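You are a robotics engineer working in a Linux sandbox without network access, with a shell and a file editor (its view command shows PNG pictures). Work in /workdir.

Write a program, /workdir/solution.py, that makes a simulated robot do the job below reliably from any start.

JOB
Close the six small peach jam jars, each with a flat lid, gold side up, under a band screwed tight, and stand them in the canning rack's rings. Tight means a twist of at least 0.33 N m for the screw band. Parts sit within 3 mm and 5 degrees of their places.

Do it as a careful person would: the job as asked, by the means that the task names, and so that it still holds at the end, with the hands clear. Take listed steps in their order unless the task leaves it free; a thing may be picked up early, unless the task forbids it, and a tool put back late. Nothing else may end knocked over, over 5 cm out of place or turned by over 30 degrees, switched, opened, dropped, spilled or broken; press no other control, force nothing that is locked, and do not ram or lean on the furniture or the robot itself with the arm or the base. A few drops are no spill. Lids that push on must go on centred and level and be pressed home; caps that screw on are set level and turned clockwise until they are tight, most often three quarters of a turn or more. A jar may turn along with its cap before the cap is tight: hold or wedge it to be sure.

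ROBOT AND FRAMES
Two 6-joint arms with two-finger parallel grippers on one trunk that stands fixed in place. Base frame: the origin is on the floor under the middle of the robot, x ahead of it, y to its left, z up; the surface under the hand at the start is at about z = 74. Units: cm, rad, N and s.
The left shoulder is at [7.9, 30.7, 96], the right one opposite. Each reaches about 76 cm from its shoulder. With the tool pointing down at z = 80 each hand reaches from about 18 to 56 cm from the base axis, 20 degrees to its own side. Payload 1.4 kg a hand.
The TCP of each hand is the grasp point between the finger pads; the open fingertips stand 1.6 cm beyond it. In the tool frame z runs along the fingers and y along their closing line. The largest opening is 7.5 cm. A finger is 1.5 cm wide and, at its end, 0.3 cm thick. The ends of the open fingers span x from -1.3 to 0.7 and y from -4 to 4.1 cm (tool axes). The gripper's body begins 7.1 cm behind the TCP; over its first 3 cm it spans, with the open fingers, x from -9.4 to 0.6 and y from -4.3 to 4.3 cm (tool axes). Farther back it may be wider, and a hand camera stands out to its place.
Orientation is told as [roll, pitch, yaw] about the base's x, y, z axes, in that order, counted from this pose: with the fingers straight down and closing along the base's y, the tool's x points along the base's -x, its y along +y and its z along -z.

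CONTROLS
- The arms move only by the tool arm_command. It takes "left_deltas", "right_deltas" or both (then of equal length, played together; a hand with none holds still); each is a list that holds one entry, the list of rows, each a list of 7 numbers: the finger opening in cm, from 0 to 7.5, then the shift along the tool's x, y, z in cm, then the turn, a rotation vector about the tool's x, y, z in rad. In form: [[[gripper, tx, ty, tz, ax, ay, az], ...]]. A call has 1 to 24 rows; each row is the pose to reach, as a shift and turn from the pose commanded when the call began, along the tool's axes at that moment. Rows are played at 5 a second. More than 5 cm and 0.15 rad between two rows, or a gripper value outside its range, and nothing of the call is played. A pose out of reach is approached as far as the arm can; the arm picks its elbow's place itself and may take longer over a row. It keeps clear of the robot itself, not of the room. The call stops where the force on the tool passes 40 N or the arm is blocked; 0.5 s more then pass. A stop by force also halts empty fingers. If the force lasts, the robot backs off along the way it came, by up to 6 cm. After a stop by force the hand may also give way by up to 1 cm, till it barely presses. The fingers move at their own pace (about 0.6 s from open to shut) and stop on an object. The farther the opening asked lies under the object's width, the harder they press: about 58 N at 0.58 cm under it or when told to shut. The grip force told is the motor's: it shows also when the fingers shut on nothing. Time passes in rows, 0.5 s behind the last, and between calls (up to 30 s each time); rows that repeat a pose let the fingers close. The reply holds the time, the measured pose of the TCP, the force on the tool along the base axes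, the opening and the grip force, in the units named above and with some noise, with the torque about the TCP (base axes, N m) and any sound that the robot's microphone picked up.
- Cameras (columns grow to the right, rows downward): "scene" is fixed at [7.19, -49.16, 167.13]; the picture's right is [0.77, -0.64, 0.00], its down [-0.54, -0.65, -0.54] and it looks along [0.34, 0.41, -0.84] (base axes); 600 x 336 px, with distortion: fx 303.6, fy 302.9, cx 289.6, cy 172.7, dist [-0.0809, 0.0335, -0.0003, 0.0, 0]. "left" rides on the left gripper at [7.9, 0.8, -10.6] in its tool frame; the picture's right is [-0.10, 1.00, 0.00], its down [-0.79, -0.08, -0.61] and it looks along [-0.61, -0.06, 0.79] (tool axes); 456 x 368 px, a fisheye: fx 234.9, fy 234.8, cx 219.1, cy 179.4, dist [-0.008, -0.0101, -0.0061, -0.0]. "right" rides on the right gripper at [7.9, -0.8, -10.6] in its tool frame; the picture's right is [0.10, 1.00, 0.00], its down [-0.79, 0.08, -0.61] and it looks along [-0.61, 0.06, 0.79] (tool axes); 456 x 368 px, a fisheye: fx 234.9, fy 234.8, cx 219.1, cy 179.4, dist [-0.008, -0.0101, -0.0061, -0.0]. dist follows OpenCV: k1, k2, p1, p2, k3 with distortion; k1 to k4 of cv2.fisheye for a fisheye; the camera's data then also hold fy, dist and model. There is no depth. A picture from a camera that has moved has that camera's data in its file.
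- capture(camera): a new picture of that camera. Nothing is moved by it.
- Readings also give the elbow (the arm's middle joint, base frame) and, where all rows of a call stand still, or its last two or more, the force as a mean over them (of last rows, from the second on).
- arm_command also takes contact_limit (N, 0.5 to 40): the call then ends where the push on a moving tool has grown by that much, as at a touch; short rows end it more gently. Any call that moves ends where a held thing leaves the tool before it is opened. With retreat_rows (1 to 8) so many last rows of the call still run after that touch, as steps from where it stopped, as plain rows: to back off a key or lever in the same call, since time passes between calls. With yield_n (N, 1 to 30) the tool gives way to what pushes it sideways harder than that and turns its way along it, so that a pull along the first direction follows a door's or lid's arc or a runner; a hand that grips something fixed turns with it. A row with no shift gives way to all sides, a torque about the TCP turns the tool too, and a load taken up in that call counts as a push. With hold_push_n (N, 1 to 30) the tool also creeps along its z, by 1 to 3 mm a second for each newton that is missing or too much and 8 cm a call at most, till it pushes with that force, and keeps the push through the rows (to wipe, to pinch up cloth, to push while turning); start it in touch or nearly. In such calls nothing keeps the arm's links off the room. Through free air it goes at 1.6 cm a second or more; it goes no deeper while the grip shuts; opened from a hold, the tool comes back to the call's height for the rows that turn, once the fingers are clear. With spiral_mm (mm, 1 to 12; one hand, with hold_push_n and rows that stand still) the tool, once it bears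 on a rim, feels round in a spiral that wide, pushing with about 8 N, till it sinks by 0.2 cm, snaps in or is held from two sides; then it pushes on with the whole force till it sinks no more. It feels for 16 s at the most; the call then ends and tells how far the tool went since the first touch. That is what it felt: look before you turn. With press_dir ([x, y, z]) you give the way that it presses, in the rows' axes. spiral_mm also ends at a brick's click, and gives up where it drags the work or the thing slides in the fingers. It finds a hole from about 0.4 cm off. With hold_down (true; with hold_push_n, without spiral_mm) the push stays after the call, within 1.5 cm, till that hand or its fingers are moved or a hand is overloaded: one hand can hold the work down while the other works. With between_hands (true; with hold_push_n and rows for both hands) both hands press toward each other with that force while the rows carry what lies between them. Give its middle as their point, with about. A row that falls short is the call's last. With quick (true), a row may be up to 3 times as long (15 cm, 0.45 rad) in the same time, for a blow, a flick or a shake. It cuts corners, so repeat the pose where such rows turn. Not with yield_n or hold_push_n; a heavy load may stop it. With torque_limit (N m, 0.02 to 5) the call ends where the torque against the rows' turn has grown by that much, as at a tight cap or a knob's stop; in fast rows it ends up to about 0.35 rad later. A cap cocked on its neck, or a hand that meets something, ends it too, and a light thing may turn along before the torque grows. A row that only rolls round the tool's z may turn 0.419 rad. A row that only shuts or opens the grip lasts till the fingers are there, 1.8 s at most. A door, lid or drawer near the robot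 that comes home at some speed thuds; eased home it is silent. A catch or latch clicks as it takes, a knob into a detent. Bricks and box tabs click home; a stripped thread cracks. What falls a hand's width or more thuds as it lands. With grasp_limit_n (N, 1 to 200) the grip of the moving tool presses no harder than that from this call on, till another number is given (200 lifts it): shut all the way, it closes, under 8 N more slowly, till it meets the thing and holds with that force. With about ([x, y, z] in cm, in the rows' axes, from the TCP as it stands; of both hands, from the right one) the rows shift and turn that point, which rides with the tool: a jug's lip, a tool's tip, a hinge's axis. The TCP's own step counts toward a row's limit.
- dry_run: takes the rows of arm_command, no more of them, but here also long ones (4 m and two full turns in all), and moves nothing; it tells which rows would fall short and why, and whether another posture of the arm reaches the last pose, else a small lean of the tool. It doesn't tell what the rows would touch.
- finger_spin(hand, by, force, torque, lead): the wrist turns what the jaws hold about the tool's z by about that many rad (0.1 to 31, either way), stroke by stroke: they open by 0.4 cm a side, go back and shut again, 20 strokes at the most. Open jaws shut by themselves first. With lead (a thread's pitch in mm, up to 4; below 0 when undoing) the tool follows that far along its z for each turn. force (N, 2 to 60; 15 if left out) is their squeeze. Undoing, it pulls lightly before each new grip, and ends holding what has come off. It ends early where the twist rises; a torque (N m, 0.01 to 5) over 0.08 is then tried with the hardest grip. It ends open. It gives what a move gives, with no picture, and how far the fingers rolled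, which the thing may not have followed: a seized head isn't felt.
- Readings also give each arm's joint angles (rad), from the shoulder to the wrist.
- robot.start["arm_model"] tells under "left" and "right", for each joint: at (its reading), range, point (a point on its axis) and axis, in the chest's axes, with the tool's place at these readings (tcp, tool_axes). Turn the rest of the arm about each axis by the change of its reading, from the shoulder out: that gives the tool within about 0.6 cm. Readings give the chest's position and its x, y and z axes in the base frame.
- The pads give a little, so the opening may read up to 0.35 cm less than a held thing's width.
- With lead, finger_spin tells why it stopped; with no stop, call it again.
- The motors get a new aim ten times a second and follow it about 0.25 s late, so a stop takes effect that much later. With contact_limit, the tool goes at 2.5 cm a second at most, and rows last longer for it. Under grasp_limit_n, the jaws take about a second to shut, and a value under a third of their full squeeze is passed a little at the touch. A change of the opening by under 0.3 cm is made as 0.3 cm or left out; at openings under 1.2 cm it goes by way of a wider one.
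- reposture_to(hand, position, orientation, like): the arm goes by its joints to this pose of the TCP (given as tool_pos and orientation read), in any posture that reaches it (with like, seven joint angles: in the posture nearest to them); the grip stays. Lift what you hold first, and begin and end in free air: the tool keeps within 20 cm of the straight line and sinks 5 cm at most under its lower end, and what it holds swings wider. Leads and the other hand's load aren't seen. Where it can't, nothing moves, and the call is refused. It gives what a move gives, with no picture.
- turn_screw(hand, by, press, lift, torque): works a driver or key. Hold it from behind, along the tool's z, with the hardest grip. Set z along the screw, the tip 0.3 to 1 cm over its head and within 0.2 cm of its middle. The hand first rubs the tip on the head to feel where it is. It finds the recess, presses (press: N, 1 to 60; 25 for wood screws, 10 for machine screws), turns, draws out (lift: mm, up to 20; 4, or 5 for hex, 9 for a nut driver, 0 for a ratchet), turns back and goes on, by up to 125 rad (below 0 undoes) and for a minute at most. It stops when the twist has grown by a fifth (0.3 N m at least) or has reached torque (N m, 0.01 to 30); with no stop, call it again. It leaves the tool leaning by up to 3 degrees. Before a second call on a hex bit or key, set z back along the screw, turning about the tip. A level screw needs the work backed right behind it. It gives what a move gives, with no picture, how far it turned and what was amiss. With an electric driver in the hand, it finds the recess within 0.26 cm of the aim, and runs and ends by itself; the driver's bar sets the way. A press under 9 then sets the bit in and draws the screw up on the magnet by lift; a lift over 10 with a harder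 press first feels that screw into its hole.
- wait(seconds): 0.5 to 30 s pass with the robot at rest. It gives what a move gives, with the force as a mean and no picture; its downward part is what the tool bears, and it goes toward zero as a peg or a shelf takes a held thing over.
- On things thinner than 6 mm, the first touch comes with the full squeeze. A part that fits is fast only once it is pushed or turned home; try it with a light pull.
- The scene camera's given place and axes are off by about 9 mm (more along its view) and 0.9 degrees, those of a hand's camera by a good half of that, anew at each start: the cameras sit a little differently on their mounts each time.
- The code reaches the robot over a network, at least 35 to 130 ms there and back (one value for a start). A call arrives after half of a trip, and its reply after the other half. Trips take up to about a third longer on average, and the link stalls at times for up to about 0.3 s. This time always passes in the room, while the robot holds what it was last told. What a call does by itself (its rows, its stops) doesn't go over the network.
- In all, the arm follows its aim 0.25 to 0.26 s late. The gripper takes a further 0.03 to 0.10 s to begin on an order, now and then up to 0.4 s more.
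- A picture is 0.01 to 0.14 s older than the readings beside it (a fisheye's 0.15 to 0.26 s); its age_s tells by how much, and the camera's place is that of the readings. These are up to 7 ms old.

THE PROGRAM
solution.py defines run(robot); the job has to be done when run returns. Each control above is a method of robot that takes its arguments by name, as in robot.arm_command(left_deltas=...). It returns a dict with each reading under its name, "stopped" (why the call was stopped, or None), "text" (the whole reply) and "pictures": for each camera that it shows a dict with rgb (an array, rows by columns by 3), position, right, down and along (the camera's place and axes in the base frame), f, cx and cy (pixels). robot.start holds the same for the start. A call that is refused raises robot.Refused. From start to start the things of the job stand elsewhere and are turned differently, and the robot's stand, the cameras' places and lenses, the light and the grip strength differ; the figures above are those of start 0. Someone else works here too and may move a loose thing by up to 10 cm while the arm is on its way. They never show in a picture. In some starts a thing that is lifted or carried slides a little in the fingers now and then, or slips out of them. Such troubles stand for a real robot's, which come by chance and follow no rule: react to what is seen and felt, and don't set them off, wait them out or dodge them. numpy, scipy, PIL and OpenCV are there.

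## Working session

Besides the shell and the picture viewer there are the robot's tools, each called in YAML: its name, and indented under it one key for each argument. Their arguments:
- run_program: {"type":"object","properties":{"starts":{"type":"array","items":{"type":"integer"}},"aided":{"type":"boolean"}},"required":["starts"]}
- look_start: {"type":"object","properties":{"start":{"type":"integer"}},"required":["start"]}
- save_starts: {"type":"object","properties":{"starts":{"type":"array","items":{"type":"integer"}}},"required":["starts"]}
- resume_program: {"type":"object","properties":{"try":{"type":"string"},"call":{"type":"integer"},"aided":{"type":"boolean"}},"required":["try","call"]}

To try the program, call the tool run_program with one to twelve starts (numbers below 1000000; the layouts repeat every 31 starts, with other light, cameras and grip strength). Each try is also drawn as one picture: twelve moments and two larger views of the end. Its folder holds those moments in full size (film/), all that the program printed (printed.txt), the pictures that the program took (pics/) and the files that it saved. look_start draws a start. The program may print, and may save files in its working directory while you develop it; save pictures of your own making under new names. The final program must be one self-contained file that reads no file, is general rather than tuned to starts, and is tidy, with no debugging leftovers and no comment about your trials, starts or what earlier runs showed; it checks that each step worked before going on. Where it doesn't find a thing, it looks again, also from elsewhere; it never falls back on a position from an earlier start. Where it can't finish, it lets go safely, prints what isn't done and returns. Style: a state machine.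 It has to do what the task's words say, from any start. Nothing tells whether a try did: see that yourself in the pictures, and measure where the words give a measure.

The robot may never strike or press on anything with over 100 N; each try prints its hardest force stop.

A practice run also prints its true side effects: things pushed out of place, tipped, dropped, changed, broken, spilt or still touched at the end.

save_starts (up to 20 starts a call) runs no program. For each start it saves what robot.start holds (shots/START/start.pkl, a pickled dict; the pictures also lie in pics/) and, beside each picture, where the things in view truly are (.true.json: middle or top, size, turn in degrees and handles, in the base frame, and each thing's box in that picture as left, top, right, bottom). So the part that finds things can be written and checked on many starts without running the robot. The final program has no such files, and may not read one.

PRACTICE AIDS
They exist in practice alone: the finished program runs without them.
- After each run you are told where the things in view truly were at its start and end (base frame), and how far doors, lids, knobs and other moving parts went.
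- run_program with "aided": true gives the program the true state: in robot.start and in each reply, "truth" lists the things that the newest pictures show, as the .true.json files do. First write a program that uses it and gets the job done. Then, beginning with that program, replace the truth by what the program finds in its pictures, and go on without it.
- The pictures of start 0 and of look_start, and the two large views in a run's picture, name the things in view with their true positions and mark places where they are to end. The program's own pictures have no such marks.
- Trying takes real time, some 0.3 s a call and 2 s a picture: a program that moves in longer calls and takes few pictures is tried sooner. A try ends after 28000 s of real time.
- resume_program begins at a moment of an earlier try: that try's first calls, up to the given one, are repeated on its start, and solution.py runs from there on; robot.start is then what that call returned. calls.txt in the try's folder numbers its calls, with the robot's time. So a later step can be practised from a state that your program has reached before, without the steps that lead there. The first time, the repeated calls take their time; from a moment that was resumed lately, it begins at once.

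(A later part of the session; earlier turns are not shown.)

run_program:
  starts: [63,65,67,70,71,72,74,77,78,79,81,106]
  aided: true

```text
start 63: the program ran to its end; ended at 2336 s after 1262 calls; force stops 0; side effects: none; picture: runs/055_start63/film.png
truly, at the start (base frame, cm): canning rack middle [55.3, 13.9, 75.6], turned -92.0 degrees; small peach jam jar middle [48.9, 67.7, 78.9], turned -177.0 degrees; flat jam lid middle [49.9, -12.9, 76.0], turned -157.0 degrees; small peach jam jar middle [56.4, 49.6, 78.9], turned 75.0 degrees; flat jam lid middle [53.9, -22.1, 76.0], turned -157.0 degrees; small peach jam jar middle [35.6, 18.1, 78.9], turned -60.0 degrees; flat jam lid middle [57.8, -31.3, 76.0], turned -157.0 degrees; small peach jam jar middle [63.6, 64.4, 78.9], turned 80.0 degrees; flat jam lid middle [59.1, -8.9, 76.0], turned -157.0 degrees; small peach jam jar middle [62.0, 37.5, 78.9], turned -158.0 degrees; flat jam lid middle [63.1, -18.1, 76.0], turned -157.0 degrees; small peach jam jar middle [52.2, 37.4, 78.9], turned -3.0 degrees; flat jam lid middle [67.0, -27.3, 76.0], turned -157.0 degrees; screw band middle [35.5, -8.3, 74.8], turned 175.0 degrees; screw band middle [35.9, 33.7, 74.8], turned -51.0 degrees; screw band middle [38.0, 2.0, 74.8], turned 16.0 degrees
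truly, at the end (base frame, cm): canning rack middle [55.3, 13.9, 75.6], turned -92.0 degrees; small peach jam jar middle [50.5, 14.1, 79.4], turned 17.0 degrees; flat jam lid middle [60.5, 23.5, 84.3], turned 151.0 degrees; small peach jam jar middle [50.9, 23.7, 79.4], turned -59.0 degrees; flat jam lid middle [60.1, 13.7, 84.3], turned 147.0 degrees; small peach jam jar middle [60.5, 23.5, 79.4], turned -146.0 degrees; flat jam lid middle [59.8, 4.2, 84.3], turned 150.0 degrees; small peach jam jar middle [50.3, 4.4, 79.4], turned -104.0 degrees; flat jam lid middle [50.9, 23.7, 84.3], turned 156.0 degrees; small peach jam jar middle [59.7, 4.2, 79.4], turned 51.0 degrees; flat jam lid middle [50.5, 14.1, 84.3], turned 153.0 degrees; small peach jam jar middle [60.1, 13.8, 79.4], turned -134.0 degrees; flat jam lid middle [50.3, 4.4, 84.3], turned 161.0 degrees; screw band middle [60.1, 13.8, 83.9], turned -162.0 degrees; screw band middle [50.9, 23.7, 83.9], turned -58.0 degrees; screw band middle [59.7, 4.2, 83.9], turned 19.0 degrees
42 misfit [(9, 0.7), (9, 0.92)]
1262 All six jars are closed tight and stand in the rack.
1262 calls 1262 setbacks 0 cpu 30

start 65: the program ran to its end; ended at 2581 s after 1495 calls; force stops 0; side effects: none; picture: runs/055_start65/film.png
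truly, at the start (base frame, cm): canning rack middle [48.8, 8.7, 75.6], turned -90.0 degrees; small peach jam jar middle [52.1, 61.5, 78.9], turned -67.0 degrees; flat jam lid middle [50.9, -15.1, 76.0], turned 172.0 degrees; small peach jam jar middle [52.2, 45.7, 78.9], turned 146.0 degrees; flat jam lid middle [49.4, -25.0, 76.0], turned 172.0 degrees; small peach jam jar middle [52.0, 32.9, 78.9], turned 162.0 degrees; flat jam lid middle [48.0, -34.9, 76.0], turned 172.0 degrees; small peach jam jar middle [71.7, 49.2, 78.9], turned 66.0 degrees; flat jam lid middle [60.8, -16.5, 76.0], turned 172.0 degrees; small peach jam jar middle [63.1, 33.1, 78.9], turned 85.0 degrees; flat jam lid middle [59.3, -26.4, 76.0], turned 172.0 degrees; small peach jam jar middle [63.6, 20.6, 78.9], turned -172.0 degrees; flat jam lid middle [57.9, -36.3, 76.0], turned 172.0 degrees; screw band middle [31.5, 6.3, 74.8], turned 122.0 degrees; screw band middle [33.2, 25.6, 74.8], turned -111.0 degrees; screw band middle [31.7, -18.9, 74.8], turned 166.0 degrees
truly, at the end (base frame, cm): canning rack middle [48.8, 8.7, 75.6], turned -90.0 degrees; small peach jam jar middle [44.0, 8.8, 79.4], turned 123.0 degrees; flat jam lid middle [53.8, -1.1, 84.3], turned 70.0 degrees; small peach jam jar middle [44.1, 18.6, 79.4], turned 7.0 degrees; flat jam lid middle [53.7, 8.7, 84.3], turned 125.0 degrees; small peach jam jar middle [53.7, 8.7, 79.4], turned 23.0 degrees; flat jam lid middle [53.7, 18.4, 84.3], turned 170.0 degrees; small peach jam jar middle [44.0, -1.0, 79.4], turned -136.0 degrees; flat jam lid middle [44.0, -1.0, 84.3], turned 92.0 degrees; small peach jam jar middle [53.7, -1.1, 79.4], turned -97.0 degrees; flat jam lid middle [44.0, 8.8, 84.3], turned 121.0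 degrees; small peach jam jar middle [53.8, 18.4, 79.4], turned 93.0 degrees; flat jam lid middle [44.0, 18.6, 84.3], turned 149.0 degrees; screw band middle [53.7, -1.1, 83.9], turned 91.0 degrees; screw band middle [44.1, 18.6, 83.9], turned -128.0 degrees; screw band middle [53.8, 18.4, 83.9], turned -118.0 degrees
42 misfit [(9, 0.66), (9, 0.97)]
1495 All six jars are closed tight and stand in the rack.
1495 calls 1495 setbacks 0 cpu 33

start 67: the program ran to its end; ended at 2048 s after 1130 calls; force stops 0; side effects: none; picture: runs/055_start67/film.png
truly, at the start (base frame, cm): canning rack middle [48.6, 8.7, 75.6], turned -89.0 degrees; small peach jam jar middle [51.3, 44.0, 78.9], turned 32.0 degrees; flat jam lid middle [44.2, -16.8, 76.0], turned 176.0 degrees; small peach jam jar middle [30.8, 16.5, 78.9], turned -146.0 degrees; flat jam lid middle [43.5, -26.8, 76.0], turned 176.0 degrees; small peach jam jar middle [63.6, 18.4, 78.9], turned -176.0 degrees; flat jam lid middle [42.7, -36.8, 76.0], turned 176.0 degrees; small peach jam jar middle [65.2, 59.5, 78.9], turned 154.0 degrees; flat jam lid middle [54.2, -17.6, 76.0], turned 176.0 degrees; small peach jam jar middle [63.3, 33.3, 78.9], turned 124.0 degrees; flat jam lid middle [53.5, -27.5, 76.0], turned 176.0 degrees; small peach jam jar middle [48.8, 30.9, 78.9], turned -163.0 degrees; flat jam lid middle [52.7, -37.5, 76.0], turned 176.0 degrees; screw band middle [30.5, -8.2, 74.8], turned 151.0 degrees; screw band middle [32.0, 28.4, 74.8], turned -8.0 degrees; screw band middle [30.5, -22.0, 74.8], turned 100.0 degrees
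truly, at the end (base frame, cm): canning rack middle [48.6, 8.7, 75.6], turned -89.0 degrees; small peach jam jar middle [43.8, 8.7, 79.4], turned -109.0 degrees; small peach jam jar middle [53.4, 18.4, 79.4], turned 123.0 degrees; flat jam lid middle [53.7, -0.9, 84.3], turned 93.0 degrees; small peach jam jar middle [44.0, -1.0, 79.4], turned -55.0 degrees; small peach jam jar middle [43.7, 18.2, 79.4], turned -2.0 degrees; flat jam lid middle [43.7, 18.3, 84.3], turned 158.0 degrees; screw band middle [43.7, 18.2, 83.9], turned -37.0 degrees; screw band middle [53.6, -0.9, 83.9], turned 108.0 degrees; screw band middle [43.8, 8.7, 83.9], turned 44.0 degrees; lid board middle [48.5, -27.2, 74.9], turned -94.0 degrees
42 misfit [(9, 0.74), (9, 0.75)]
1130 All six jars are closed tight and stand in the rack.
1130 calls 1130 setbacks 0 cpu 28

start 70: the program ran to its end; ended at 2191 s after 1212 calls; force stops 0; side effects: none; picture: runs/055_start70/film.png
truly, at the start (base frame, cm): canning rack middle [44.8, 2.9, 75.6], turned 179.0 degrees; small peach jam jar middle [50.6, 56.9, 78.9], turned -178.0 degrees; flat jam lid middle [49.8, -22.8, 76.0], turned -158.0 degrees; small peach jam jar middle [51.6, 36.7, 78.9], turned -120.0 degrees; flat jam lid middle [53.5, -32.1, 76.0], turned -158.0 degrees; small peach jam jar middle [66.0, 32.6, 78.9], turned -88.0 degrees; flat jam lid middle [57.2, -41.3, 76.0], turned -158.0 degrees; small peach jam jar middle [72.4, 43.9, 78.9], turned -59.0 degrees; flat jam lid middle [59.1, -19.1, 76.0], turned -158.0 degrees; small peach jam jar middle [47.8, 20.1, 78.9], turned -139.0 degrees; flat jam lid middle [62.8, -28.3, 76.0], turned -158.0 degrees; small peach jam jar middle [62.5,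 20.0, 78.9], turned 151.0 degrees; flat jam lid middle [66.5, -37.6, 76.0], turned -158.0 degrees; screw band middle [39.1, -16.0, 74.8], turned -180.0 degrees; screw band middle [36.2, 29.5, 74.8], turned 84.0 degrees; screw band middle [38.6, -26.7, 74.8], turned 154.0 degrees
truly, at the end (base frame, cm): canning rack middle [44.8, 2.9, 75.6], turned 179.0 degrees; small peach jam jar middle [35.2, 8.0, 79.4], turned 12.0 degrees; flat jam lid middle [54.7, 7.6, 84.3], turned 170.0 degrees; small peach jam jar middle [44.9, 7.8, 79.4], turned 102.0 degrees; flat jam lid middle [54.3, -2.1, 84.3], turned 126.0 degrees; small peach jam jar middle [44.5, -1.9, 79.4], turned 120.0 degrees; flat jam lid middle [44.9, 7.8, 84.3], turned 156.0 degrees; small peach jam jar middle [35.0, -1.7, 79.4], turned 118.0 degrees; flat jam lid middle [44.5, -1.9, 84.3], turned 120.0 degrees; small peach jam jar middle [54.7, 7.5, 79.4], turned 119.0 degrees; flat jam lid middle [35.2, 8.0, 84.3], turned 145.0 degrees; small peach jam jar middle [54.3, -2.2, 79.4], turned 47.0 degrees; flat jam lid middle [35.0, -1.7, 84.3], turned 145.0 degrees; screw band middle [44.9, 7.8, 83.9], turned -161.0 degrees; screw band middle [44.5, -1.9, 83.9], turned 36.0 degrees; screw band middle [54.7, 7.5, 83.9], turned -126.0 degrees
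42 misfit [(9, 0.77), (9, 0.85)]
1212 All six jars are closed tight and stand in the rack.
1212 calls 1212 setbacks 0 cpu 30

start 71: the program ran to its end; ended at 2970 s after 1646 calls; force stops 0; side effects: none; picture: runs/055_start71/film.png
truly, at the start (base frame, cm): canning rack middle [50.4, 9.1, 75.6], turned -91.0 degrees; small peach jam jar middle [46.2, 53.7, 78.9], turned 160.0 degrees; flat jam lid middle [47.3, -13.7, 76.0], turned 178.0 degrees; small peach jam jar middle [43.6, 42.7, 78.9], turned -171.0 degrees; flat jam lid middle [47.0, -23.7, 76.0], turned 178.0 degrees; small peach jam jar middle [48.2, 32.6, 78.9], turned 177.0 degrees; flat jam lid middle [46.6, -33.6, 76.0], turned 178.0 degrees; small peach jam jar middle [70.9, 57.5, 78.9], turned 153.0 degrees; flat jam lid middle [57.3, -14.0, 76.0], turned 178.0 degrees; small peach jam jar middle [57.1, 44.9, 78.9], turned -96.0 degrees; flat jam lid middle [56.9, -24.0, 76.0], turned 178.0 degrees; small peach jam jar middle [33.3, 13.0, 78.9], turned -115.0 degrees; flat jam lid middle [56.6, -34.0, 76.0], turned 178.0 degrees; screw band middle [28.0, -14.3, 74.8], turned -142.0 degrees; screw band middle [33.3, 27.9, 74.8], turned 178.0 degrees; screw band middle [33.0, 0.6, 74.8], turned -133.0 degrees
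truly, at the end (base frame, cm): canning rack middle [50.4, 9.1, 75.6], turned -91.0 degrees; flat jam lid middle [55.0, -0.6, 84.3], turned 90.0 degrees; small peach jam jar middle [55.1, -0.6, 79.4], turned 6.0 degrees; flat jam lid middle [55.3, 18.7, 84.3], turned 165.0 degrees; small peach jam jar middle [55.3, 18.7, 79.4], turned 172.0 degrees; screw band middle [55.3, 9.1, 83.9], turned -114.0 degrees; screw band middle [55.1, -0.6, 83.9], turned -148.0 degrees; screw band middle [55.3, 18.7, 83.9], turned -132.0 degrees
42 misfit [(9, 1.19), (9, 1.08)]
1133 start_thread: the band has not taken the jar's thread
1139 recover: something is in the way of the band, or it has slid in the fingers
1262 put_band: the band is not where it was
1646 All six jars are closed tight and stand in the rack.
1646 calls 1646 setbacks 3 cpu 60

start 72: the program ran to its end; ended at 2541 s after 1395 calls; force stops 0; side effects: none; picture: runs/055_start72/film.png
truly, at the start (base frame, cm): canning rack middle [43.4, 9.0, 75.6], turned -1.0 degrees; small peach jam jar middle [46.5, 52.9, 78.9], turned -151.0 degrees; flat jam lid middle [44.4, -18.7, 76.0], turned 167.0 degrees; small peach jam jar middle [42.9, 37.3, 78.9], turned -178.0 degrees; flat jam lid middle [42.1, -28.4, 76.0], turned 167.0 degrees; small peach jam jar middle [46.3, 27.1, 78.9], turned 88.0 degrees; flat jam lid middle [39.9, -38.2, 76.0], turned 167.0 degrees; small peach jam jar middle [65.9, 47.4, 78.9], turned -37.0 degrees; flat jam lid middle [54.1, -20.9, 76.0], turned 167.0 degrees; small peach jam jar middle [52.5, 39.9, 78.9], turned 180.0 degrees; flat jam lid middle [51.9, -30.6, 76.0], turned 167.0 degrees; small peach jam jar middle [62.9, 28.5, 78.9], turned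 -150.0 degrees; flat jam lid middle [49.7, -40.4, 76.0], turned 167.0 degrees; screw band middle [27.4, -8.0, 74.8], turned 34.0 degrees; screw band middle [33.3, 24.0, 74.8], turned -175.0 degrees; screw band middle [48.2, -7.7, 74.8], turned 157.0 degrees
truly, at the end (base frame, cm): canning rack middle [43.4, 9.0, 75.6], turned -1.0 degrees; small peach jam jar middle [33.8, 13.8, 79.4], turned 51.0 degrees; flat jam lid middle [43.4, 13.9, 84.3], turned 125.0 degrees; small peach jam jar middle [53.0, 3.9, 79.4], turned 52.0 degrees; flat jam lid middle [52.9, 3.9, 84.3], turned 130.0 degrees; small peach jam jar middle [53.1, 13.8, 79.4], turned -34.0 degrees; flat jam lid middle [53.1, 13.8, 84.3], turned 141.0 degrees; small peach jam jar middle [33.7, 4.4, 79.4], turned 158.0 degrees; flat jam lid middle [33.7, 4.4, 84.3], turned 108.0 degrees; small peach jam jar middle [43.3, 4.2, 79.4], turned 22.0 degrees; flat jam lid middle [33.8, 13.8, 84.3], turned 139.0 degrees; small peach jam jar middle [43.4, 13.9, 79.4], turned 89.0 degrees; flat jam lid middle [43.3, 4.2, 84.3], turned 136.0 degrees; screw band middle [53.0, 3.9, 83.9], turned 62.0 degrees; screw band middle [43.3, 4.2, 83.9], turned -165.0 degrees; screw band middle [43.4, 13.9, 83.9], turned -104.0 degrees
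42 misfit [(9, 0.55), (9, 0.83)]
620 shift: stopped in row 5 (left hand): the held thing left the tool; the commanded pose is now the measured one
681 shift: stopped in row 9 (left hand): the held thing left the tool; the commanded pose is now the measured one
1395 All six jars are closed tight and stand in the rack.
1395 calls 1395 setbacks 2 cpu 41

start 74: the program ran to its end; ended at 2120 s after 1145 calls; force stops 0; side effects: none; picture: runs/055_start74/film.png
truly, at the start (base frame, cm): canning rack middle [48.3, -0.9, 75.6], turned -89.0 degrees; small peach jam jar middle [66.5, 47.6, 78.9], turned -141.0 degrees; flat jam lid middle [48.8, -26.5, 76.0], turned -171.0 degrees; small peach jam jar middle [28.1, 20.6, 78.9], turned -124.0 degrees; flat jam lid middle [50.4, -36.3, 76.0], turned -171.0 degrees; small peach jam jar middle [63.5, 2.7, 78.9], turned -105.0 degrees; flat jam lid middle [52.0, -46.2, 76.0], turned -171.0 degrees; small peach jam jar middle [54.6, 42.7, 78.9], turned -172.0 degrees; flat jam lid middle [58.7, -24.9, 76.0], turned -171.0 degrees; small peach jam jar middle [41.9, 31.2, 78.9], turned -93.0 degrees; flat jam lid middle [60.3, -34.7, 76.0], turned -171.0 degrees; small peach jam jar middle [42.0, 42.1, 78.9], turned 74.0 degrees; flat jam lid middle [61.9, -44.6, 76.0], turned -171.0 degrees; screw band middle [29.9, -14.7, 74.8], turned 69.0 degrees; screw band middle [29.7, 31.4, 74.8], turned -107.0 degrees; screw band middle [34.6, -32.4, 74.8], turned -157.0 degrees
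truly, at the end (base frame, cm): canning rack middle [48.3, -0.9, 75.6], turned -89.0 degrees; small peach jam jar middle [43.7, -10.7, 79.4], turned 12.0 degrees; flat jam lid middle [53.2, -10.4, 84.3], turned 110.0 degrees; small peach jam jar middle [53.2, -10.5, 79.4], turned 76.0 degrees; flat jam lid middle [52.9, 8.9, 84.3], turned 167.0 degrees; small peach jam jar middle [52.9, 8.9, 79.4], turned 91.0 degrees; flat jam lid middle [53.1, -0.9, 84.3], turned 118.0 degrees; small peach jam jar middle [43.4, -0.9, 79.4], turned 1.0 degrees; flat jam lid middle [43.2, 8.8, 84.3], turned 158.0 degrees; small peach jam jar middle [53.1, -0.9, 79.4], turned 67.0 degrees; flat jam lid middle [43.4, -0.8, 84.3], turned 130.0 degrees; small peach jam jar middle [43.2, 8.8, 79.4], turned -78.0 degrees; flat jam lid middle [43.8, -10.7, 84.3], turned 137.0 degrees; screw band middle [53.2, -10.5, 83.9], turned 68.0 degrees; screw band middle [43.4, -0.9, 83.9], turned 141.0 degrees; screw band middle [52.9, 8.9, 83.9], turned -78.0 degrees
41 misfit [(9, 0.74), (9, 0.92)]
1145 All six jars are closed tight and stand in the rack.
1145 calls 1145 setbacks 0 cpu 27

start 77: the program ran to its end; ended at 2968 s after 1815 calls; force stops 0; side effects: none; picture: runs/055_start77/film.png
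truly, at the start (base frame, cm): canning rack middle [49.8, 19.8, 75.6], turned -94.0 degrees; small peach jam jar middle [57.7, 56.9, 78.9], turned -162.0 degrees; flat jam lid middle [48.1, -5.6, 76.0], turned -174.0 degrees; small peach jam jar middle [66.1, 67.9, 78.9], turned 38.0 degrees; flat jam lid middle [49.1, -15.5, 76.0], turned -174.0 degrees; small peach jam jar middle [31.0, 12.6, 78.9], turned 126.0 degrees; flat jam lid middle [50.2, -25.5, 76.0], turned -174.0 degrees; small peach jam jar middle [59.6, 44.1, 78.9], turned -22.0 degrees; flat jam lid middle [58.0, -4.5, 76.0], turned -174.0 degrees; small peach jam jar middle [46.8, 70.5, 78.9], turned -176.0 degrees; flat jam lid middle [59.1, -14.5, 76.0], turned -174.0 degrees; small peach jam jar middle [39.1, 46.3, 78.9], turned 41.0 degrees; flat jam lid middle [60.2, -24.4, 76.0], turned -174.0 degrees; screw band middle [32.6, -0.3, 74.8], turned -48.0 degrees; screw band middle [30.4, 29.8, 74.8], turned 28.0 degrees; screw band middle [37.1, -13.5, 74.8], turned 178.0 degrees
truly, at the end (base frame, cm): canning rack middle [49.8, 19.8, 75.6], turned -94.0 degrees; small peach jam jar middle [57.7, 56.9, 78.9], turned -162.0 degrees; flat jam lid middle [48.1, -5.6, 76.0], turned -174.0 degrees; small peach jam jar middle [66.1, 67.9, 78.9], turned 38.0 degrees; flat jam lid middle [49.1, -15.5, 76.0], turned -174.0 degrees; small peach jam jar middle [31.0, 12.6, 78.9], turned 126.0 degrees; flat jam lid middle [50.2, -25.5, 76.0], turned -174.0 degrees; small peach jam jar middle [59.6, 44.1, 78.9], turned -22.0 degrees; flat jam lid middle [58.0, -4.5, 76.0], turned -174.0 degrees; small peach jam jar middle [46.8, 70.5, 78.9], turned -176.0 degrees; flat jam lid middle [59.1, -14.5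, 76.0], turned -174.0 degrees; small peach jam jar middle [39.1, 46.3, 78.9], turned 41.0 degrees; flat jam lid middle [60.2, -24.4, 76.0], turned -174.0 degrees; screw band middle [32.6, -0.3, 74.8], turned -48.0 degrees; screw band middle [30.4, 29.8, 74.8], turned 28.0 degrees; screw band middle [37.1, -13.5, 74.8], turned 178.0 degrees
42 misfit [(9, 0.72), (9, 1.07)]
42 calibrate: the left arm finds no free way
82 misfit [(18, 0.68), (18, 1.02)]
82 calibrate: the left arm finds no free way
138 misfit [(35, 0.69), (27, 0.97)]
138 calibrate: the left arm finds no free way
204 calibrate: the left arm could not be calibrated
271 calibrate: the left arm could not be calibrated
338 calibrate: the left arm could not be calibrated
405 calibrate: the left arm could not be calibrated
472 calibrate: the left arm could not be calibrated
539 calibrate: the left arm could not be calibrated
606 calibrate: the left arm could not be calibrated
673 calibrate: the left arm could not be calibrated
740 calibrate: the left arm could not be calibrated
807 calibrate: the left arm could not be calibrated
874 calibrate: the left arm could not be calibrated
941 calibrate: the left arm could not be calibrated
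1008 calibrate: the left arm could not be calibrated
1075 calibrate: the left arm could not be calibrated
1142 calibrate: the left arm could not be calibrated
1209 calibrate: the left arm could not be calibrated
1276 calibrate: the left arm could not be calibrated
1343 calibrate: the left arm could not be calibrated
1410 calibrate: the left arm could not be calibrated
1477 calibrate: the left arm could not be calibrated
1544 calibrate: the left arm could not be calibrated
1611 calibrate: the left arm could not be calibrated
1678 calibrate: the left arm could not be calibrated
1745 calibrate: the left arm could not be calibrated
1812 calibrate: the left arm could not be calibrated
1815 Not done: 6 of the jars are not closed tight, 6 do not stand in the rack.
1815 calls 1815 setbacks 28 cpu 397

start 78: the program ran to its end; ended at 2333 s after 1339 calls; force stops 0; side effects: none; picture: runs/055_start78/film.png
truly, at the start (base frame, cm): canning rack middle [43.9, 4.8, 75.6], turned -90.0 degrees; small peach jam jar middle [47.7, 55.6, 78.9], turned 179.0 degrees; flat jam lid middle [43.4, -19.0, 76.0], turned -174.0 degrees; small peach jam jar middle [63.6, 48.6, 78.9], turned 21.0 degrees; flat jam lid middle [44.5, -29.0, 76.0], turned -174.0 degrees; small peach jam jar middle [41.7, 45.5, 78.9], turned -113.0 degrees; flat jam lid middle [45.5, -38.9, 76.0], turned -174.0 degrees; small peach jam jar middle [62.3, 24.8, 78.9], turned 83.0 degrees; flat jam lid middle [53.4, -18.0, 76.0], turned -174.0 degrees; small peach jam jar middle [53.4, 40.2, 78.9], turned 1.0 degrees; flat jam lid middle [54.4, -27.9, 76.0], turned -174.0 degrees; small peach jam jar middle [45.9, 28.0, 78.9], turned 179.0 degrees; flat jam lid middle [55.5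, -37.9, 76.0], turned -174.0 degrees; screw band middle [29.9, -17.4, 74.8], turned -166.0 degrees; screw band middle [27.6, -4.0, 74.8], turned -49.0 degrees; screw band middle [29.5, -28.3, 74.8], turned 3.0 degrees
truly, at the end (base frame, cm): canning rack middle [43.9, 4.8, 75.6], turned -90.0 degrees; small peach jam jar middle [39.0, 4.7, 79.4], turned -5.0 degrees; flat jam lid middle [48.7, 14.4, 84.3], turned 162.0 degrees; small peach jam jar middle [39.0, -4.9, 79.4], turned -138.0 degrees; flat jam lid middle [48.9, -5.0, 84.3], turned 109.0 degrees; small peach jam jar middle [48.7, 4.9, 79.4], turned 72.0 degrees; flat jam lid middle [48.7, 4.8, 84.3], turned 115.0 degrees; small peach jam jar middle [48.7, 14.4, 79.4], turned -40.0 degrees; flat jam lid middle [39.1, 4.7, 84.3], turned 109.0 degrees; small peach jam jar middle [39.1, 14.4, 79.4], turned -138.0 degrees; flat jam lid middle [39.1, 14.4, 84.3], turned 146.0 degrees; small peach jam jar middle [48.8, -5.1, 79.4], turned -2.0 degrees; flat jam lid middle [39.1, -5.0, 84.3], turned 128.0 degrees; screw band middle [48.7, 4.9, 83.9], turned -170.0 degrees; screw band middle [39.1, 14.4, 83.9], turned -37.0 degrees; screw band middle [48.8, -5.1, 83.9], turned 30.0 degrees
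42 misfit [(9, 0.78), (9, 0.64)]
1339 All six jars are closed tight and stand in the rack.
1339 calls 1339 setbacks 0 cpu 30

start 79: the program ran to its end; ended at 2357 s after 1313 calls; force stops 0; side effects: none; picture: runs/055_start79/film.png
truly, at the start (base frame, cm): canning rack middle [48.5, -0.9, 75.6], turned -89.0 degrees; small peach jam jar middle [50.4, 42.5, 78.9], turned 120.0 degrees; flat jam lid middle [50.6, -25.9, 76.0], turned 179.0 degrees; small peach jam jar middle [39.0, 30.4, 78.9], turned 72.0 degrees; flat jam lid middle [50.6, -35.9, 76.0], turned 179.0 degrees; small peach jam jar middle [64.6, 28.1, 78.9], turned 172.0 degrees; flat jam lid middle [50.5, -45.9, 76.0], turned 179.0 degrees; small peach jam jar middle [67.4, 42.9, 78.9], turned -19.0 degrees; flat jam lid middle [60.6, -26.0, 76.0], turned 179.0 degrees; small peach jam jar middle [52.2, 31.0, 78.9], turned -179.0 degrees; flat jam lid middle [60.6, -36.0, 76.0], turned 179.0 degrees; small peach jam jar middle [53.3, 21.9, 78.9], turned 178.0 degrees; flat jam lid middle [60.5, -46.0, 76.0], turned 179.0 degrees; screw band middle [32.1, -11.8, 74.8], turned 25.0 degrees; screw band middle [32.9, 1.8, 74.8], turned -178.0 degrees; screw band middle [38.8, -26.6, 74.8], turned -96.0 degrees
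truly, at the end (base frame, cm): canning rack middle [48.5, -0.9, 75.6], turned -89.0 degrees; small peach jam jar middle [43.4, 8.7, 79.4], turned -29.0 degrees; flat jam lid middle [53.3, 9.0, 84.3], turned 126.0 degrees; small peach jam jar middle [53.3, 9.0, 79.4], turned -64.0 degrees; flat jam lid middle [53.3, -0.9, 84.3], turned 142.0 degrees; small peach jam jar middle [43.7, -0.9, 79.4], turned -39.0 degrees; flat jam lid middle [53.5, -10.6, 84.3], turned 101.0 degrees; small peach jam jar middle [43.9, -10.6, 79.4], turned 159.0 degrees; flat jam lid middle [43.3, 8.7, 84.3], turned 136.0 degrees; small peach jam jar middle [53.4, -10.6, 79.4], turned -13.0 degrees; flat jam lid middle [43.7, -0.9, 84.3], turned 117.0 degrees; small peach jam jar middle [53.3, -0.9, 79.4], turned 43.0 degrees; flat jam lid middle [43.8, -10.6, 84.3], turned 118.0 degrees; screw band middle [53.3, -0.9, 83.9], turned 51.0 degrees; screw band middle [43.4, 8.7, 83.9], turned -161.0 degrees; screw band middle [53.4, -10.6, 83.9], turned -96.0 degrees
42 misfit [(9, 0.84), (9, 0.76)]
564 stand_in_rack: stopped in row 6 (right hand): the held thing left the tool; the commanded pose is now the measured one
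741 shift: the open jar has moved
1313 All six jars are closed tight and stand in the rack.
1313 calls 1313 setbacks 2 cpu 41

start 81: the program ran to its end; ended at 2329 s after 1307 calls; force stops 0; side effects: none; picture: runs/055_start81/film.png
truly, at the start (base frame, cm): canning rack middle [44.1, -2.1, 75.6], turned 179.0 degrees; small peach jam jar middle [50.7, 34.9, 78.9], turned 179.0 degrees; flat jam lid middle [55.5, -25.9, 76.0], turned -180.0 degrees; small peach jam jar middle [67.5, 27.9, 78.9], turned 145.0 degrees; flat jam lid middle [55.6, -35.9, 76.0], turned -180.0 degrees; small peach jam jar middle [47.3, 14.2, 78.9], turned -160.0 degrees; flat jam lid middle [55.6, -45.9, 76.0], turned -180.0 degrees; small peach jam jar middle [77.9, 36.0, 78.9], turned 86.0 degrees; flat jam lid middle [65.5, -25.9, 76.0], turned -180.0 degrees; small peach jam jar middle [56.7, 46.8, 78.9], turned 103.0 degrees; flat jam lid middle [65.6, -35.9, 76.0], turned -180.0 degrees; small peach jam jar middle [32.9, 29.5, 78.9], turned 11.0 degrees; flat jam lid middle [65.6, -45.9, 76.0], turned -180.0 degrees; screw band middle [36.8, -19.4, 74.8], turned -7.0 degrees; screw band middle [34.1, 16.5, 74.8], turned 24.0 degrees; screw band middle [35.8, -38.5, 74.8], turned 171.0 degrees
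truly, at the end (base frame, cm): canning rack middle [44.0, -2.1, 75.6], turned 179.0 degrees; small peach jam jar middle [44.1, 2.7, 79.4], turned 37.0 degrees; flat jam lid middle [54.0, 2.6, 84.3], turned 100.0 degrees; small peach jam jar middle [43.9, -7.0, 79.4], turned -8.0 degrees; flat jam lid middle [53.6, -7.2, 84.3], turned 107.0 degrees; small peach jam jar middle [54.0, 2.5, 79.4], turned 77.0 degrees; flat jam lid middle [44.1, 2.8, 84.3], turned 140.0 degrees; small peach jam jar middle [34.3, -6.6, 79.4], turned -53.0 degrees; flat jam lid middle [43.9, -7.0, 84.3], turned 101.0 degrees; small peach jam jar middle [34.4, 3.0, 79.4], turned -55.0 degrees; flat jam lid middle [34.4, 3.0, 84.3], turned 131.0 degrees; small peach jam jar middle [53.5, -7.1, 79.4], turned -164.0 degrees; flat jam lid middle [34.4, -6.6, 84.3], turned 127.0 degrees; screw band middle [53.5, -7.1, 83.9], turned -1.0 degrees; screw band middle [43.9, -7.0, 83.9], turned -122.0 degrees; screw band middle [54.0, 2.5, 83.9], turned -142.0 degrees
41 misfit [(9, 0.75), (9, 0.62)]
1307 All six jars are closed tight and stand in the rack.
1307 calls 1307 setbacks 0 cpu 35

start 106: the program ran to its end; ended at 2293 s after 1246 calls; force stops 0; side effects: none; picture: runs/055_start106/film.png
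truly, at the start (base frame, cm): canning rack middle [33.8, 11.2, 75.6], turned 178.0 degrees; small peach jam jar middle [31.3, 55.8, 78.9], turned -106.0 degrees; flat jam lid middle [33.5, -7.5, 76.0], turned 180.0 degrees; small peach jam jar middle [19.6, 27.1, 78.9], turned 100.0 degrees; flat jam lid middle [33.5, -17.5, 76.0], turned 180.0 degrees; small peach jam jar middle [43.3, 46.8, 78.9], turned 3.0 degrees; flat jam lid middle [33.5, -27.5, 76.0], turned 180.0 degrees; small peach jam jar middle [51.4, 61.3, 78.9], turned -115.0 degrees; flat jam lid middle [43.5, -7.5, 76.0], turned 180.0 degrees; small peach jam jar middle [45.3, 30.8, 78.9], turned 112.0 degrees; flat jam lid middle [43.5, -17.5, 76.0], turned 180.0 degrees; small peach jam jar middle [54.3, 42.0, 78.9], turned -170.0 degrees; flat jam lid middle [43.5, -27.5, 76.0], turned 180.0 degrees; screw band middle [53.2, -16.6, 74.8], turned -12.0 degrees; screw band middle [29.4, 38.0, 74.8], turned -18.0 degrees; screw band middle [23.8, -17.8, 74.8], turned -24.0 degrees
truly, at the end (base frame, cm): canning rack middle [33.8, 11.2, 75.6], turned 178.0 degrees; small peach jam jar middle [24.3, 16.3, 79.4], turned 146.0 degrees; flat jam lid middle [34.1, 15.9, 84.3], turned 140.0 degrees; small peach jam jar middle [43.7, 15.6, 79.4], turned 14.0 degrees; flat jam lid middle [43.3, 5.9, 84.3], turned -167.0 degrees; flat jam lid middle [43.7, 15.6, 84.3], turned 165.0 degrees; small peach jam jar middle [43.3, 5.9, 79.4], turned 76.0 degrees; flat jam lid middle [33.4, 6.3, 84.3], turned -180.0 degrees; screw band middle [43.3, 5.9, 83.9], turned -39.0 degrees; screw band middle [33.5, 6.3, 83.9], turned 32.0 degrees; screw band middle [34.0, 15.9, 83.9], turned 87.0 degrees; screw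 band middle [43.7, 15.6, 83.9], turned 169.0 degrees; screw band middle [24.3, 16.3, 83.9], turned 17.0 degrees; lid board middle [38.5, -17.5, 74.9], turned -90.0 degrees
42 misfit [(9, 0.55), (9, 1.08)]
85 shift: the open jar has moved
1246 All six jars are closed tight and stand in the rack.
1246 calls 1246 setbacks 1 cpu 60
```

```bash
cd /workdir; cat src/c_arm.py; head -30 runs/055_start77/trace.txt
```

```text
# ---------------------------------------------------------------- one arm

OPEN = 7.5
BASE_PITCH = -0.015      # the arms' feet usually stand tilted back by this much
FINGERTIPS = np.array([[0.63, -3.86, 1.12], [0.63, 3.86, 1.12]])    # their corners seen by the camera


class Setback(Exception):
    """A step did not work; the state machine looks again and decides anew."""


def strides(poses, speed, turn):
    """How many rows it takes from each pose to the next, at up to speed cm and turn rad a row."""
    steps = np.diff(poses, axis=0)
    return np.maximum(np.linalg.norm(steps[:, :3, 3], axis=1) / speed,
                      np.linalg.norm(steps[:, :3, :3], axis=(1, 2)) / np.sqrt(2) / turn) + 1e-6


def paced(way, speed):
    """Rows along a way (the pose for each share of it) that start and end gently, at up to speed cm a row."""
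    cruise = int(np.ceil(6 * strides(way(np.linspace(0, 1, 7)), speed, 0.125).max()))
    paces = np.array([0.3, 0.7] + [1.0] * (cruise - 2) + [0.7, 0.3] if cruise > 1 else [0.6, 0.4])
    return way(np.cumsum(paces) / paces.sum())


def line(A, B, speed):
    return paced(lambda share: between(A, B, share), speed)


class Arm:
    """An arm with its camera. Poses are true ones, as far as the calibration knows them."""

    def __init__(self, link, name):
        self.link, self.name = link, name
        start = link.reply
        self.chain = Chain(start["arm_model"][name], frame(np.array(start["chest axes"]).T, start["chest position"]))
        self.mount = self.read_mount = inverse(self.read_pose) @ Picture(start["pictures"][name]).read_pose
        self.hidden = None              # the pixels that the hand itself covers
        self.opening = OPEN
        self.load = 0.0                 # N, the weight that the hand bears
        self.aim = None                 # the commanded pose, while the hand presses
        self.hold = None
        self.rack_views, self.greys = [], []

    def reading(self, what):
        return self.link.reply[f"{self.name}_{what}"]

    @property
    def read_pose(self):
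        R = Rotation.from_euler("xyz", self.reading("orientation")).as_matrix()
        return frame(R @ TOOL_DOWN, self.reading("tool_pos"))

    @property
    def joints(self):
        return self.chain.read_joints(self.read_pose)

    @property
    def pose(self):
        return self.chain.true_pose(self.joints, self.load)

    @property
    def width(self):
        return self.reading("finger_gap")

    @property
    def force(self):
        """What the hand feels beside its load."""
        return self.reading("contact_force") + self.load * Z

    @property
    def touches(self):
        return self.force[2] > 5.5 or np.linalg.norm(self.force) > 12.0

    @property
    def held_pose(self):
        return self.pose @ self.hold.in_tool

    @property
    def unburdened(self):
        """Whether a lifted jar still stands on something, as its missing weight tells."""
        return self.load > 0 and self.force[2] > 2.4 and self.held_pose[2, 3] < TABLE + 5.5

    def can_halt(self, poses, hold):
        """Whether the arm can stand still with this load: the robot takes too long a lag for a blockage."""
        return self.chain.give(poses, hold.thing.kind.weight) < 4.0

    def look(self):
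        time.sleep(0.5)                 # pictures are older than the readings, so the arm must have come to rest
        picture = Picture(self.link.call("capture", camera=self.name)["pictures"][self.name], hidden=self.hidden)
        picture.joints = self.chain.read_joints(picture.read_pose @ inverse(self.read_mount))
        picture.tool = self.chain.true_pose(picture.joints, self.load)
        picture.pose = picture.tool @ self.mount
        return picture

    def sweep(self, A, B, speed):
        """Rows from A to B on which all joints move evenly."""
        chain = self.chain
        a, b = chain.read_joints(inverse(chain.base) @ np.array([A, B]))
        return paced(lambda share: chain.base @ chain.read_pose(a + np.outer(share, b - a)), speed)

    def play(self, poses, push=None, twist=0.0, load=None, **limit):
        """Follow the poses row by row; tells whether the given limit ended the move.

        The soft joints are aimed beyond the poses, so that they bear the load (N) and the fingertips press
        straight down with push (N, one number or one for each pose) and twist clockwise (N m)."""
        chain, poses = self.chain, np.array(poses)
        if not chain.reaches(poses, margin=-0.1, bend=0.02).all():
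            raise Setback(f"a pose is out of the {self.name} arm's reach")
        origin = chain.aim(self.joints, -self.load) if self.aim is None else self.aim
        loads = np.interp(np.arange(len(poses)), [-1, min(3, len(poses) - 1)],
                          [self.load, self.load if load is None else load])
        aims = chain.aim(chain.true_joints(poses, loads), (0.0 if push is None else push) - loads, twist)
        aims = np.array([origin, *aims])
        counts = np.ceil(strides(aims, 4.5, 0.14))
        aims = np.vstack([between(A, B, np.arange(1, n + 1) / n) for A, B, n in zip(aims, aims[1:], counts)])
        self.aim, self.load = None, loads[-1]
        for first in range(0, len(aims), 24):
            part = aims[first:first + 24]
            steps = inverse(origin) @ part
            if self.rows(np.c_[steps[:, :3, 3], rotvec(steps[:, :3, :3])], **limit):
                return True
            if push is not None and "out of reach" in self.link.reply["text"]:
                raise Setback(f"the {self.name} arm cannot press there")
            origin = part[-1]
        if np.linalg.norm((self.pose - poses[-1])[:3, 3]) > (4.0 if "out of reach" in self.link.reply["text"] else 7.0):
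            raise Setback(f"the {self.name} arm has fallen short")
        self.aim = None if push is None else origin
        return False

    def rows(self, rows, **options):
        rows = [[float(v) for v in (self.opening, *row)] for row in rows]
        reply = self.link.call("arm_command", **{f"{self.name}_deltas": [rows]}, **options)
        stopped = reply["stopped"]
        if stopped and not ("torque_limit" in options and "torque" in stopped):
            raise Setback(stopped)
        return bool(stopped)

    def move(self, goal, speed=1.0, **options):
        """Go straight to the goal and come to rest there."""
        self.play([*line(self.pose, goal, speed), goal, goal], **options)

    def rise(self, height):
        """Go up, and in toward the shoulder as far as a stretched arm needs to."""
        heading = about("z", self.chain.heading_to(self.pose[:3, 3]))[:, 0]
        goals = shifted(self.pose, height * Z - np.outer([0.0, 0.7, 1.4, 2.1], heading))
        goal = next(iter(goals[self.chain.bend(goals) > 0.45]), goals[-1])
        for _ in range(3):
            self.move(goal)
            if self.pose[2, 3] > goal[2, 3] - 1.0:
                break

    def is_at(self, goal, within):
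        """Whether the hand, or the foot of what it holds, is this near the goal: forward, sideways and up."""
        point = np.zeros(3) if self.hold is None else self.hold.in_tool[:3, 3]
        error = np.array([np.cross(goal[:3, 1], Z), goal[:3, 1], Z]) @ apply(goal - self.pose, point)
        return np.all(np.abs(error) < within) and np.linalg.norm(rotvec(goal[:3, :3] @ self.pose[:3, :3].T)) < 0.015

    def settle(self, goal, within, tries=4):
        """Creep to the goal until the hand is there, or touches something."""
        for _ in range(tries):
            if self.is_at(goal, within) or self.touches:
                break
            self.move(goal)

    def descend(self, goal, step):
        """Go straight down in short steps, each mending the last one's drift; tells whether the way was free."""
        height = self.pose[2, 3] - goal[2, 3]
        for rest in np.linspace(height, 0, max(int(np.ceil(height / step)), 1) + 1)[1:]:
            self.move(raised(goal, rest), 0.6)
            if self.touches:
                return False
        return True

    def relax(self):
        """Stop pressing."""
        if self.aim is not None:
            self.play([self.pose] * 2, push=0.0)
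            self.aim = None
        for _ in range(5):
            if self.force[2] > 5.5:
                self.rise(0.5)

    def grip(self, opening, force=200):
        self.opening = opening
        self.rows(np.zeros((2, 6)), grasp_limit_n=force)

    # ---- calibration on the rack's grid of holes

    def note_rack(self, picture):
        """Keep what a picture tells of the camera's pose over the rack's grid."""
        self.greys.append(picture.bright)
        found = find_holes(picture)
        if found is None:
            return None
        pixels, cells, turn = found
        holes = np.c_[cells * HOLE_PITCH, np.zeros(len(cells))]
        R = rot([0, 0, turn])
        guess = inverse(frame(R, np.mean(picture.on_plane(pixels, PLATE) - holes @ R.T, axis=0))) @ picture.pose

        def moved(x):
            return guess @ frame(rot(x[3:]), x[:3])

        fit = least_squares(lambda x: (picture.image_of(apply(inverse(moved(x)), holes)) - pixels).ravel(),
                            np.zeros(6), loss="soft_l1", f_scale=0.3)
        if np.median(np.abs(fit.fun)) > 0.25:
            return None
        camera = moved(fit.x)
        self.rack_views.append((picture.joints, camera, holes))
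        return apply(picture.pose @ inverse(camera), holes)

    def calibrate(self, picture):
        """Fit the joints' offsets, the base and the camera's mount; returns the rack's pose, or None."""
        grey = np.percentile(self.greys, 70, axis=0)
        tips = find_fingertips(grey, picture.image_of(apply(inverse(self.read_mount), FINGERTIPS)))
        chain, views = self.chain, self.rack_views
        joints, cameras = (np.array([view[k] for view in views]) for k in (0, 1))
        prior = np.r_[np.radians([0.3, 0.4, 2.5, 2.0, 2.5]), [0.5] * 3, [0.007] * 3, 0.6, 0.004, 0.008, 9, 9, 1]
        first = chain.true_pose(views[0][0]) @ self.mount @ inverse(views[0][1])
        first = frame(rot([0, 0, rotvec(first[:3, :3])[2]]), [*first[:2, 3], PLATE])

        def adopt(x):
            chain.offsets = np.r_[0.0, x[:5]]
            self.mount = frame(rot(x[8:11]) @ self.read_mount[:3, :3], self.read_mount[:3, 3] + x[5:8])
            R = rot([x[12], x[13] + BASE_PITCH, 0])
            chain.base = frame(R, chain.shoulder - R @ chain.shoulder + x[11] * Z)
            return frame(rot([0, 0, x[16]]) @ first[:3, :3], first[:3, 3] + [x[14], x[15], 0])

        def align(grid):
            """For each view, the whole steps and quarter turns that lay its holes on the common grid."""
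            shifts = []
            for q, camera, holes in views:
                seen = inverse(grid) @ chain.true_pose(q) @ self.mount @ inverse(camera)
                R = rot([0, 0, np.round(rotvec(seen[:3, :3])[2] / (np.pi / 2)) * np.pi / 2])
                middle = holes.mean(axis=0)
                steps = np.round((apply(seen, middle) - R @ middle) / HOLE_PITCH) * [1, 1, 0]
                shifts.append(frame(R, steps * HOLE_PITCH))
            return shifts

        def errors(x, shifts, trust):
            grid = adopt(x)
            E = inverse(chain.true_pose(joints)) @ grid @ np.array(shifts) @ cameras @ inverse(self.mount)
            misses = np.c_[trust * E[:, :3, 3] / 0.06, rotvec(E[:, :3, :3]) / 0.002].ravel()
            fingers = (picture.image_of(apply(inverse(self.mount), FINGERTIPS)) - tips).ravel() / 0.25
            return np.concatenate([misses, fingers, x / prior])

        x = np.zeros(len(prior))
        for trust in (0.0, 0.3, 1.0):
            shifts = align(adopt(x))
            fit = least_squares(errors, x, args=(shifts, trust), loss="soft_l1", f_scale=2, x_scale=prior, max_nfev=12)
            x = fit.x
        self.misfit = float(np.sqrt(np.mean(fit.fun[:-len(prior)] ** 2)))
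        self.hidden = gripper_mask(grey, tips)
        grid = adopt(x)
        rack = rack_in_grid(np.vstack([apply(shift, view[2]) for view, shift in zip(views, shifts)]))
        return None if rack is None or self.misfit > 2.5 else grid @ rack


def gripper_mask(grey, tips):
    """The pixels that the open hand hides, from a blend of its pictures in which only the hand stays dark."""
    u, v = np.round(tips.mean(axis=0)).astype(int)
    level = (np.median(grey[v + 130:v + 170, u - 40:u + 40]) + np.median(grey[v - 60:v + 40, u - 30:u + 30])) / 2
    dark = grey < level
    dark[:int(tips[:, 1].min()) - 4] = False
    dark[v + 135:] = True
    _, labels = cv2.connectedComponents(dark.astype(np.uint8))
    return cv2.dilate((labels == labels[-1, u]).astype(np.uint8), np.ones((5, 5), np.uint8)) > 0


def rack_in_grid(holes):
    """The rack's pose in a grid of which these holes were seen, or None if they leave it open."""
    cells = np.round(holes[:, :2] / HOLE_PITCH).astype(int)
    options = []
    for size, turn in ((HOLE_COUNT, 0.0), (HOLE_COUNT[::-1], np.pi / 2)):
        middle = np.median(cells, axis=0).astype(int) - size // 2
        for step in np.ndindex(13, 13):
            low = middle + np.array(step) - 6
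            inside = np.all((cells >= low) & (cells < low + size), axis=1).sum()
            options.append((inside, *(low + (size - 1) / 2) * HOLE_PITCH, turn))
    (count, x, y, turn), (second, *_) = sorted(options, reverse=True)[:2]
    return frame(rot([0, 0, turn]), [x, y, 0]) if count >= second + 3 and count > 0.9 * len(cells) else None


class Link:
    """The robot, with its newest readings."""

    def __init__(self, robot):
        self.robot, self.reply = robot, dict(robot.start)

    def call(self, control, **arguments):
        try:
            reply = getattr(self.robot, control)(**arguments)
        except self.robot.Refused as refusal:
            raise Setback(f"{control} was refused: {refusal}") from None
        self.reply.update(reply)
        return reply


0 CALIBRATE 
misfit [(9, 0.72), (9, 1.07)]
calibrate: the left arm finds no free way
42 CALIBRATE 
misfit [(18, 0.68), (18, 1.02)]
calibrate: the left arm finds no free way
82 CALIBRATE 
misfit [(35, 0.69), (27, 0.97)]
calibrate: the left arm finds no free way
138 CALIBRATE 
calibrate: the left arm could not be calibrated
204 CALIBRATE 
calibrate: the left arm could not be calibrated
271 CALIBRATE 
calibrate: the left arm could not be calibrated
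338 CALIBRATE 
calibrate: the left arm could not be calibrated
405 CALIBRATE 
calibrate: the left arm could not be calibrated
472 CALIBRATE 
calibrate: the left arm could not be calibrated
539 CALIBRATE 
calibrate: the left arm could not be calibrated
606 CALIBRATE 
calibrate: the left arm could not be calibrated
673 CALIBRATE 
calibrate: the left arm could not be calibrated
740 CALIBRATE 
calibrate: the left arm could not be calibrated
807 CALIBRATE 
```

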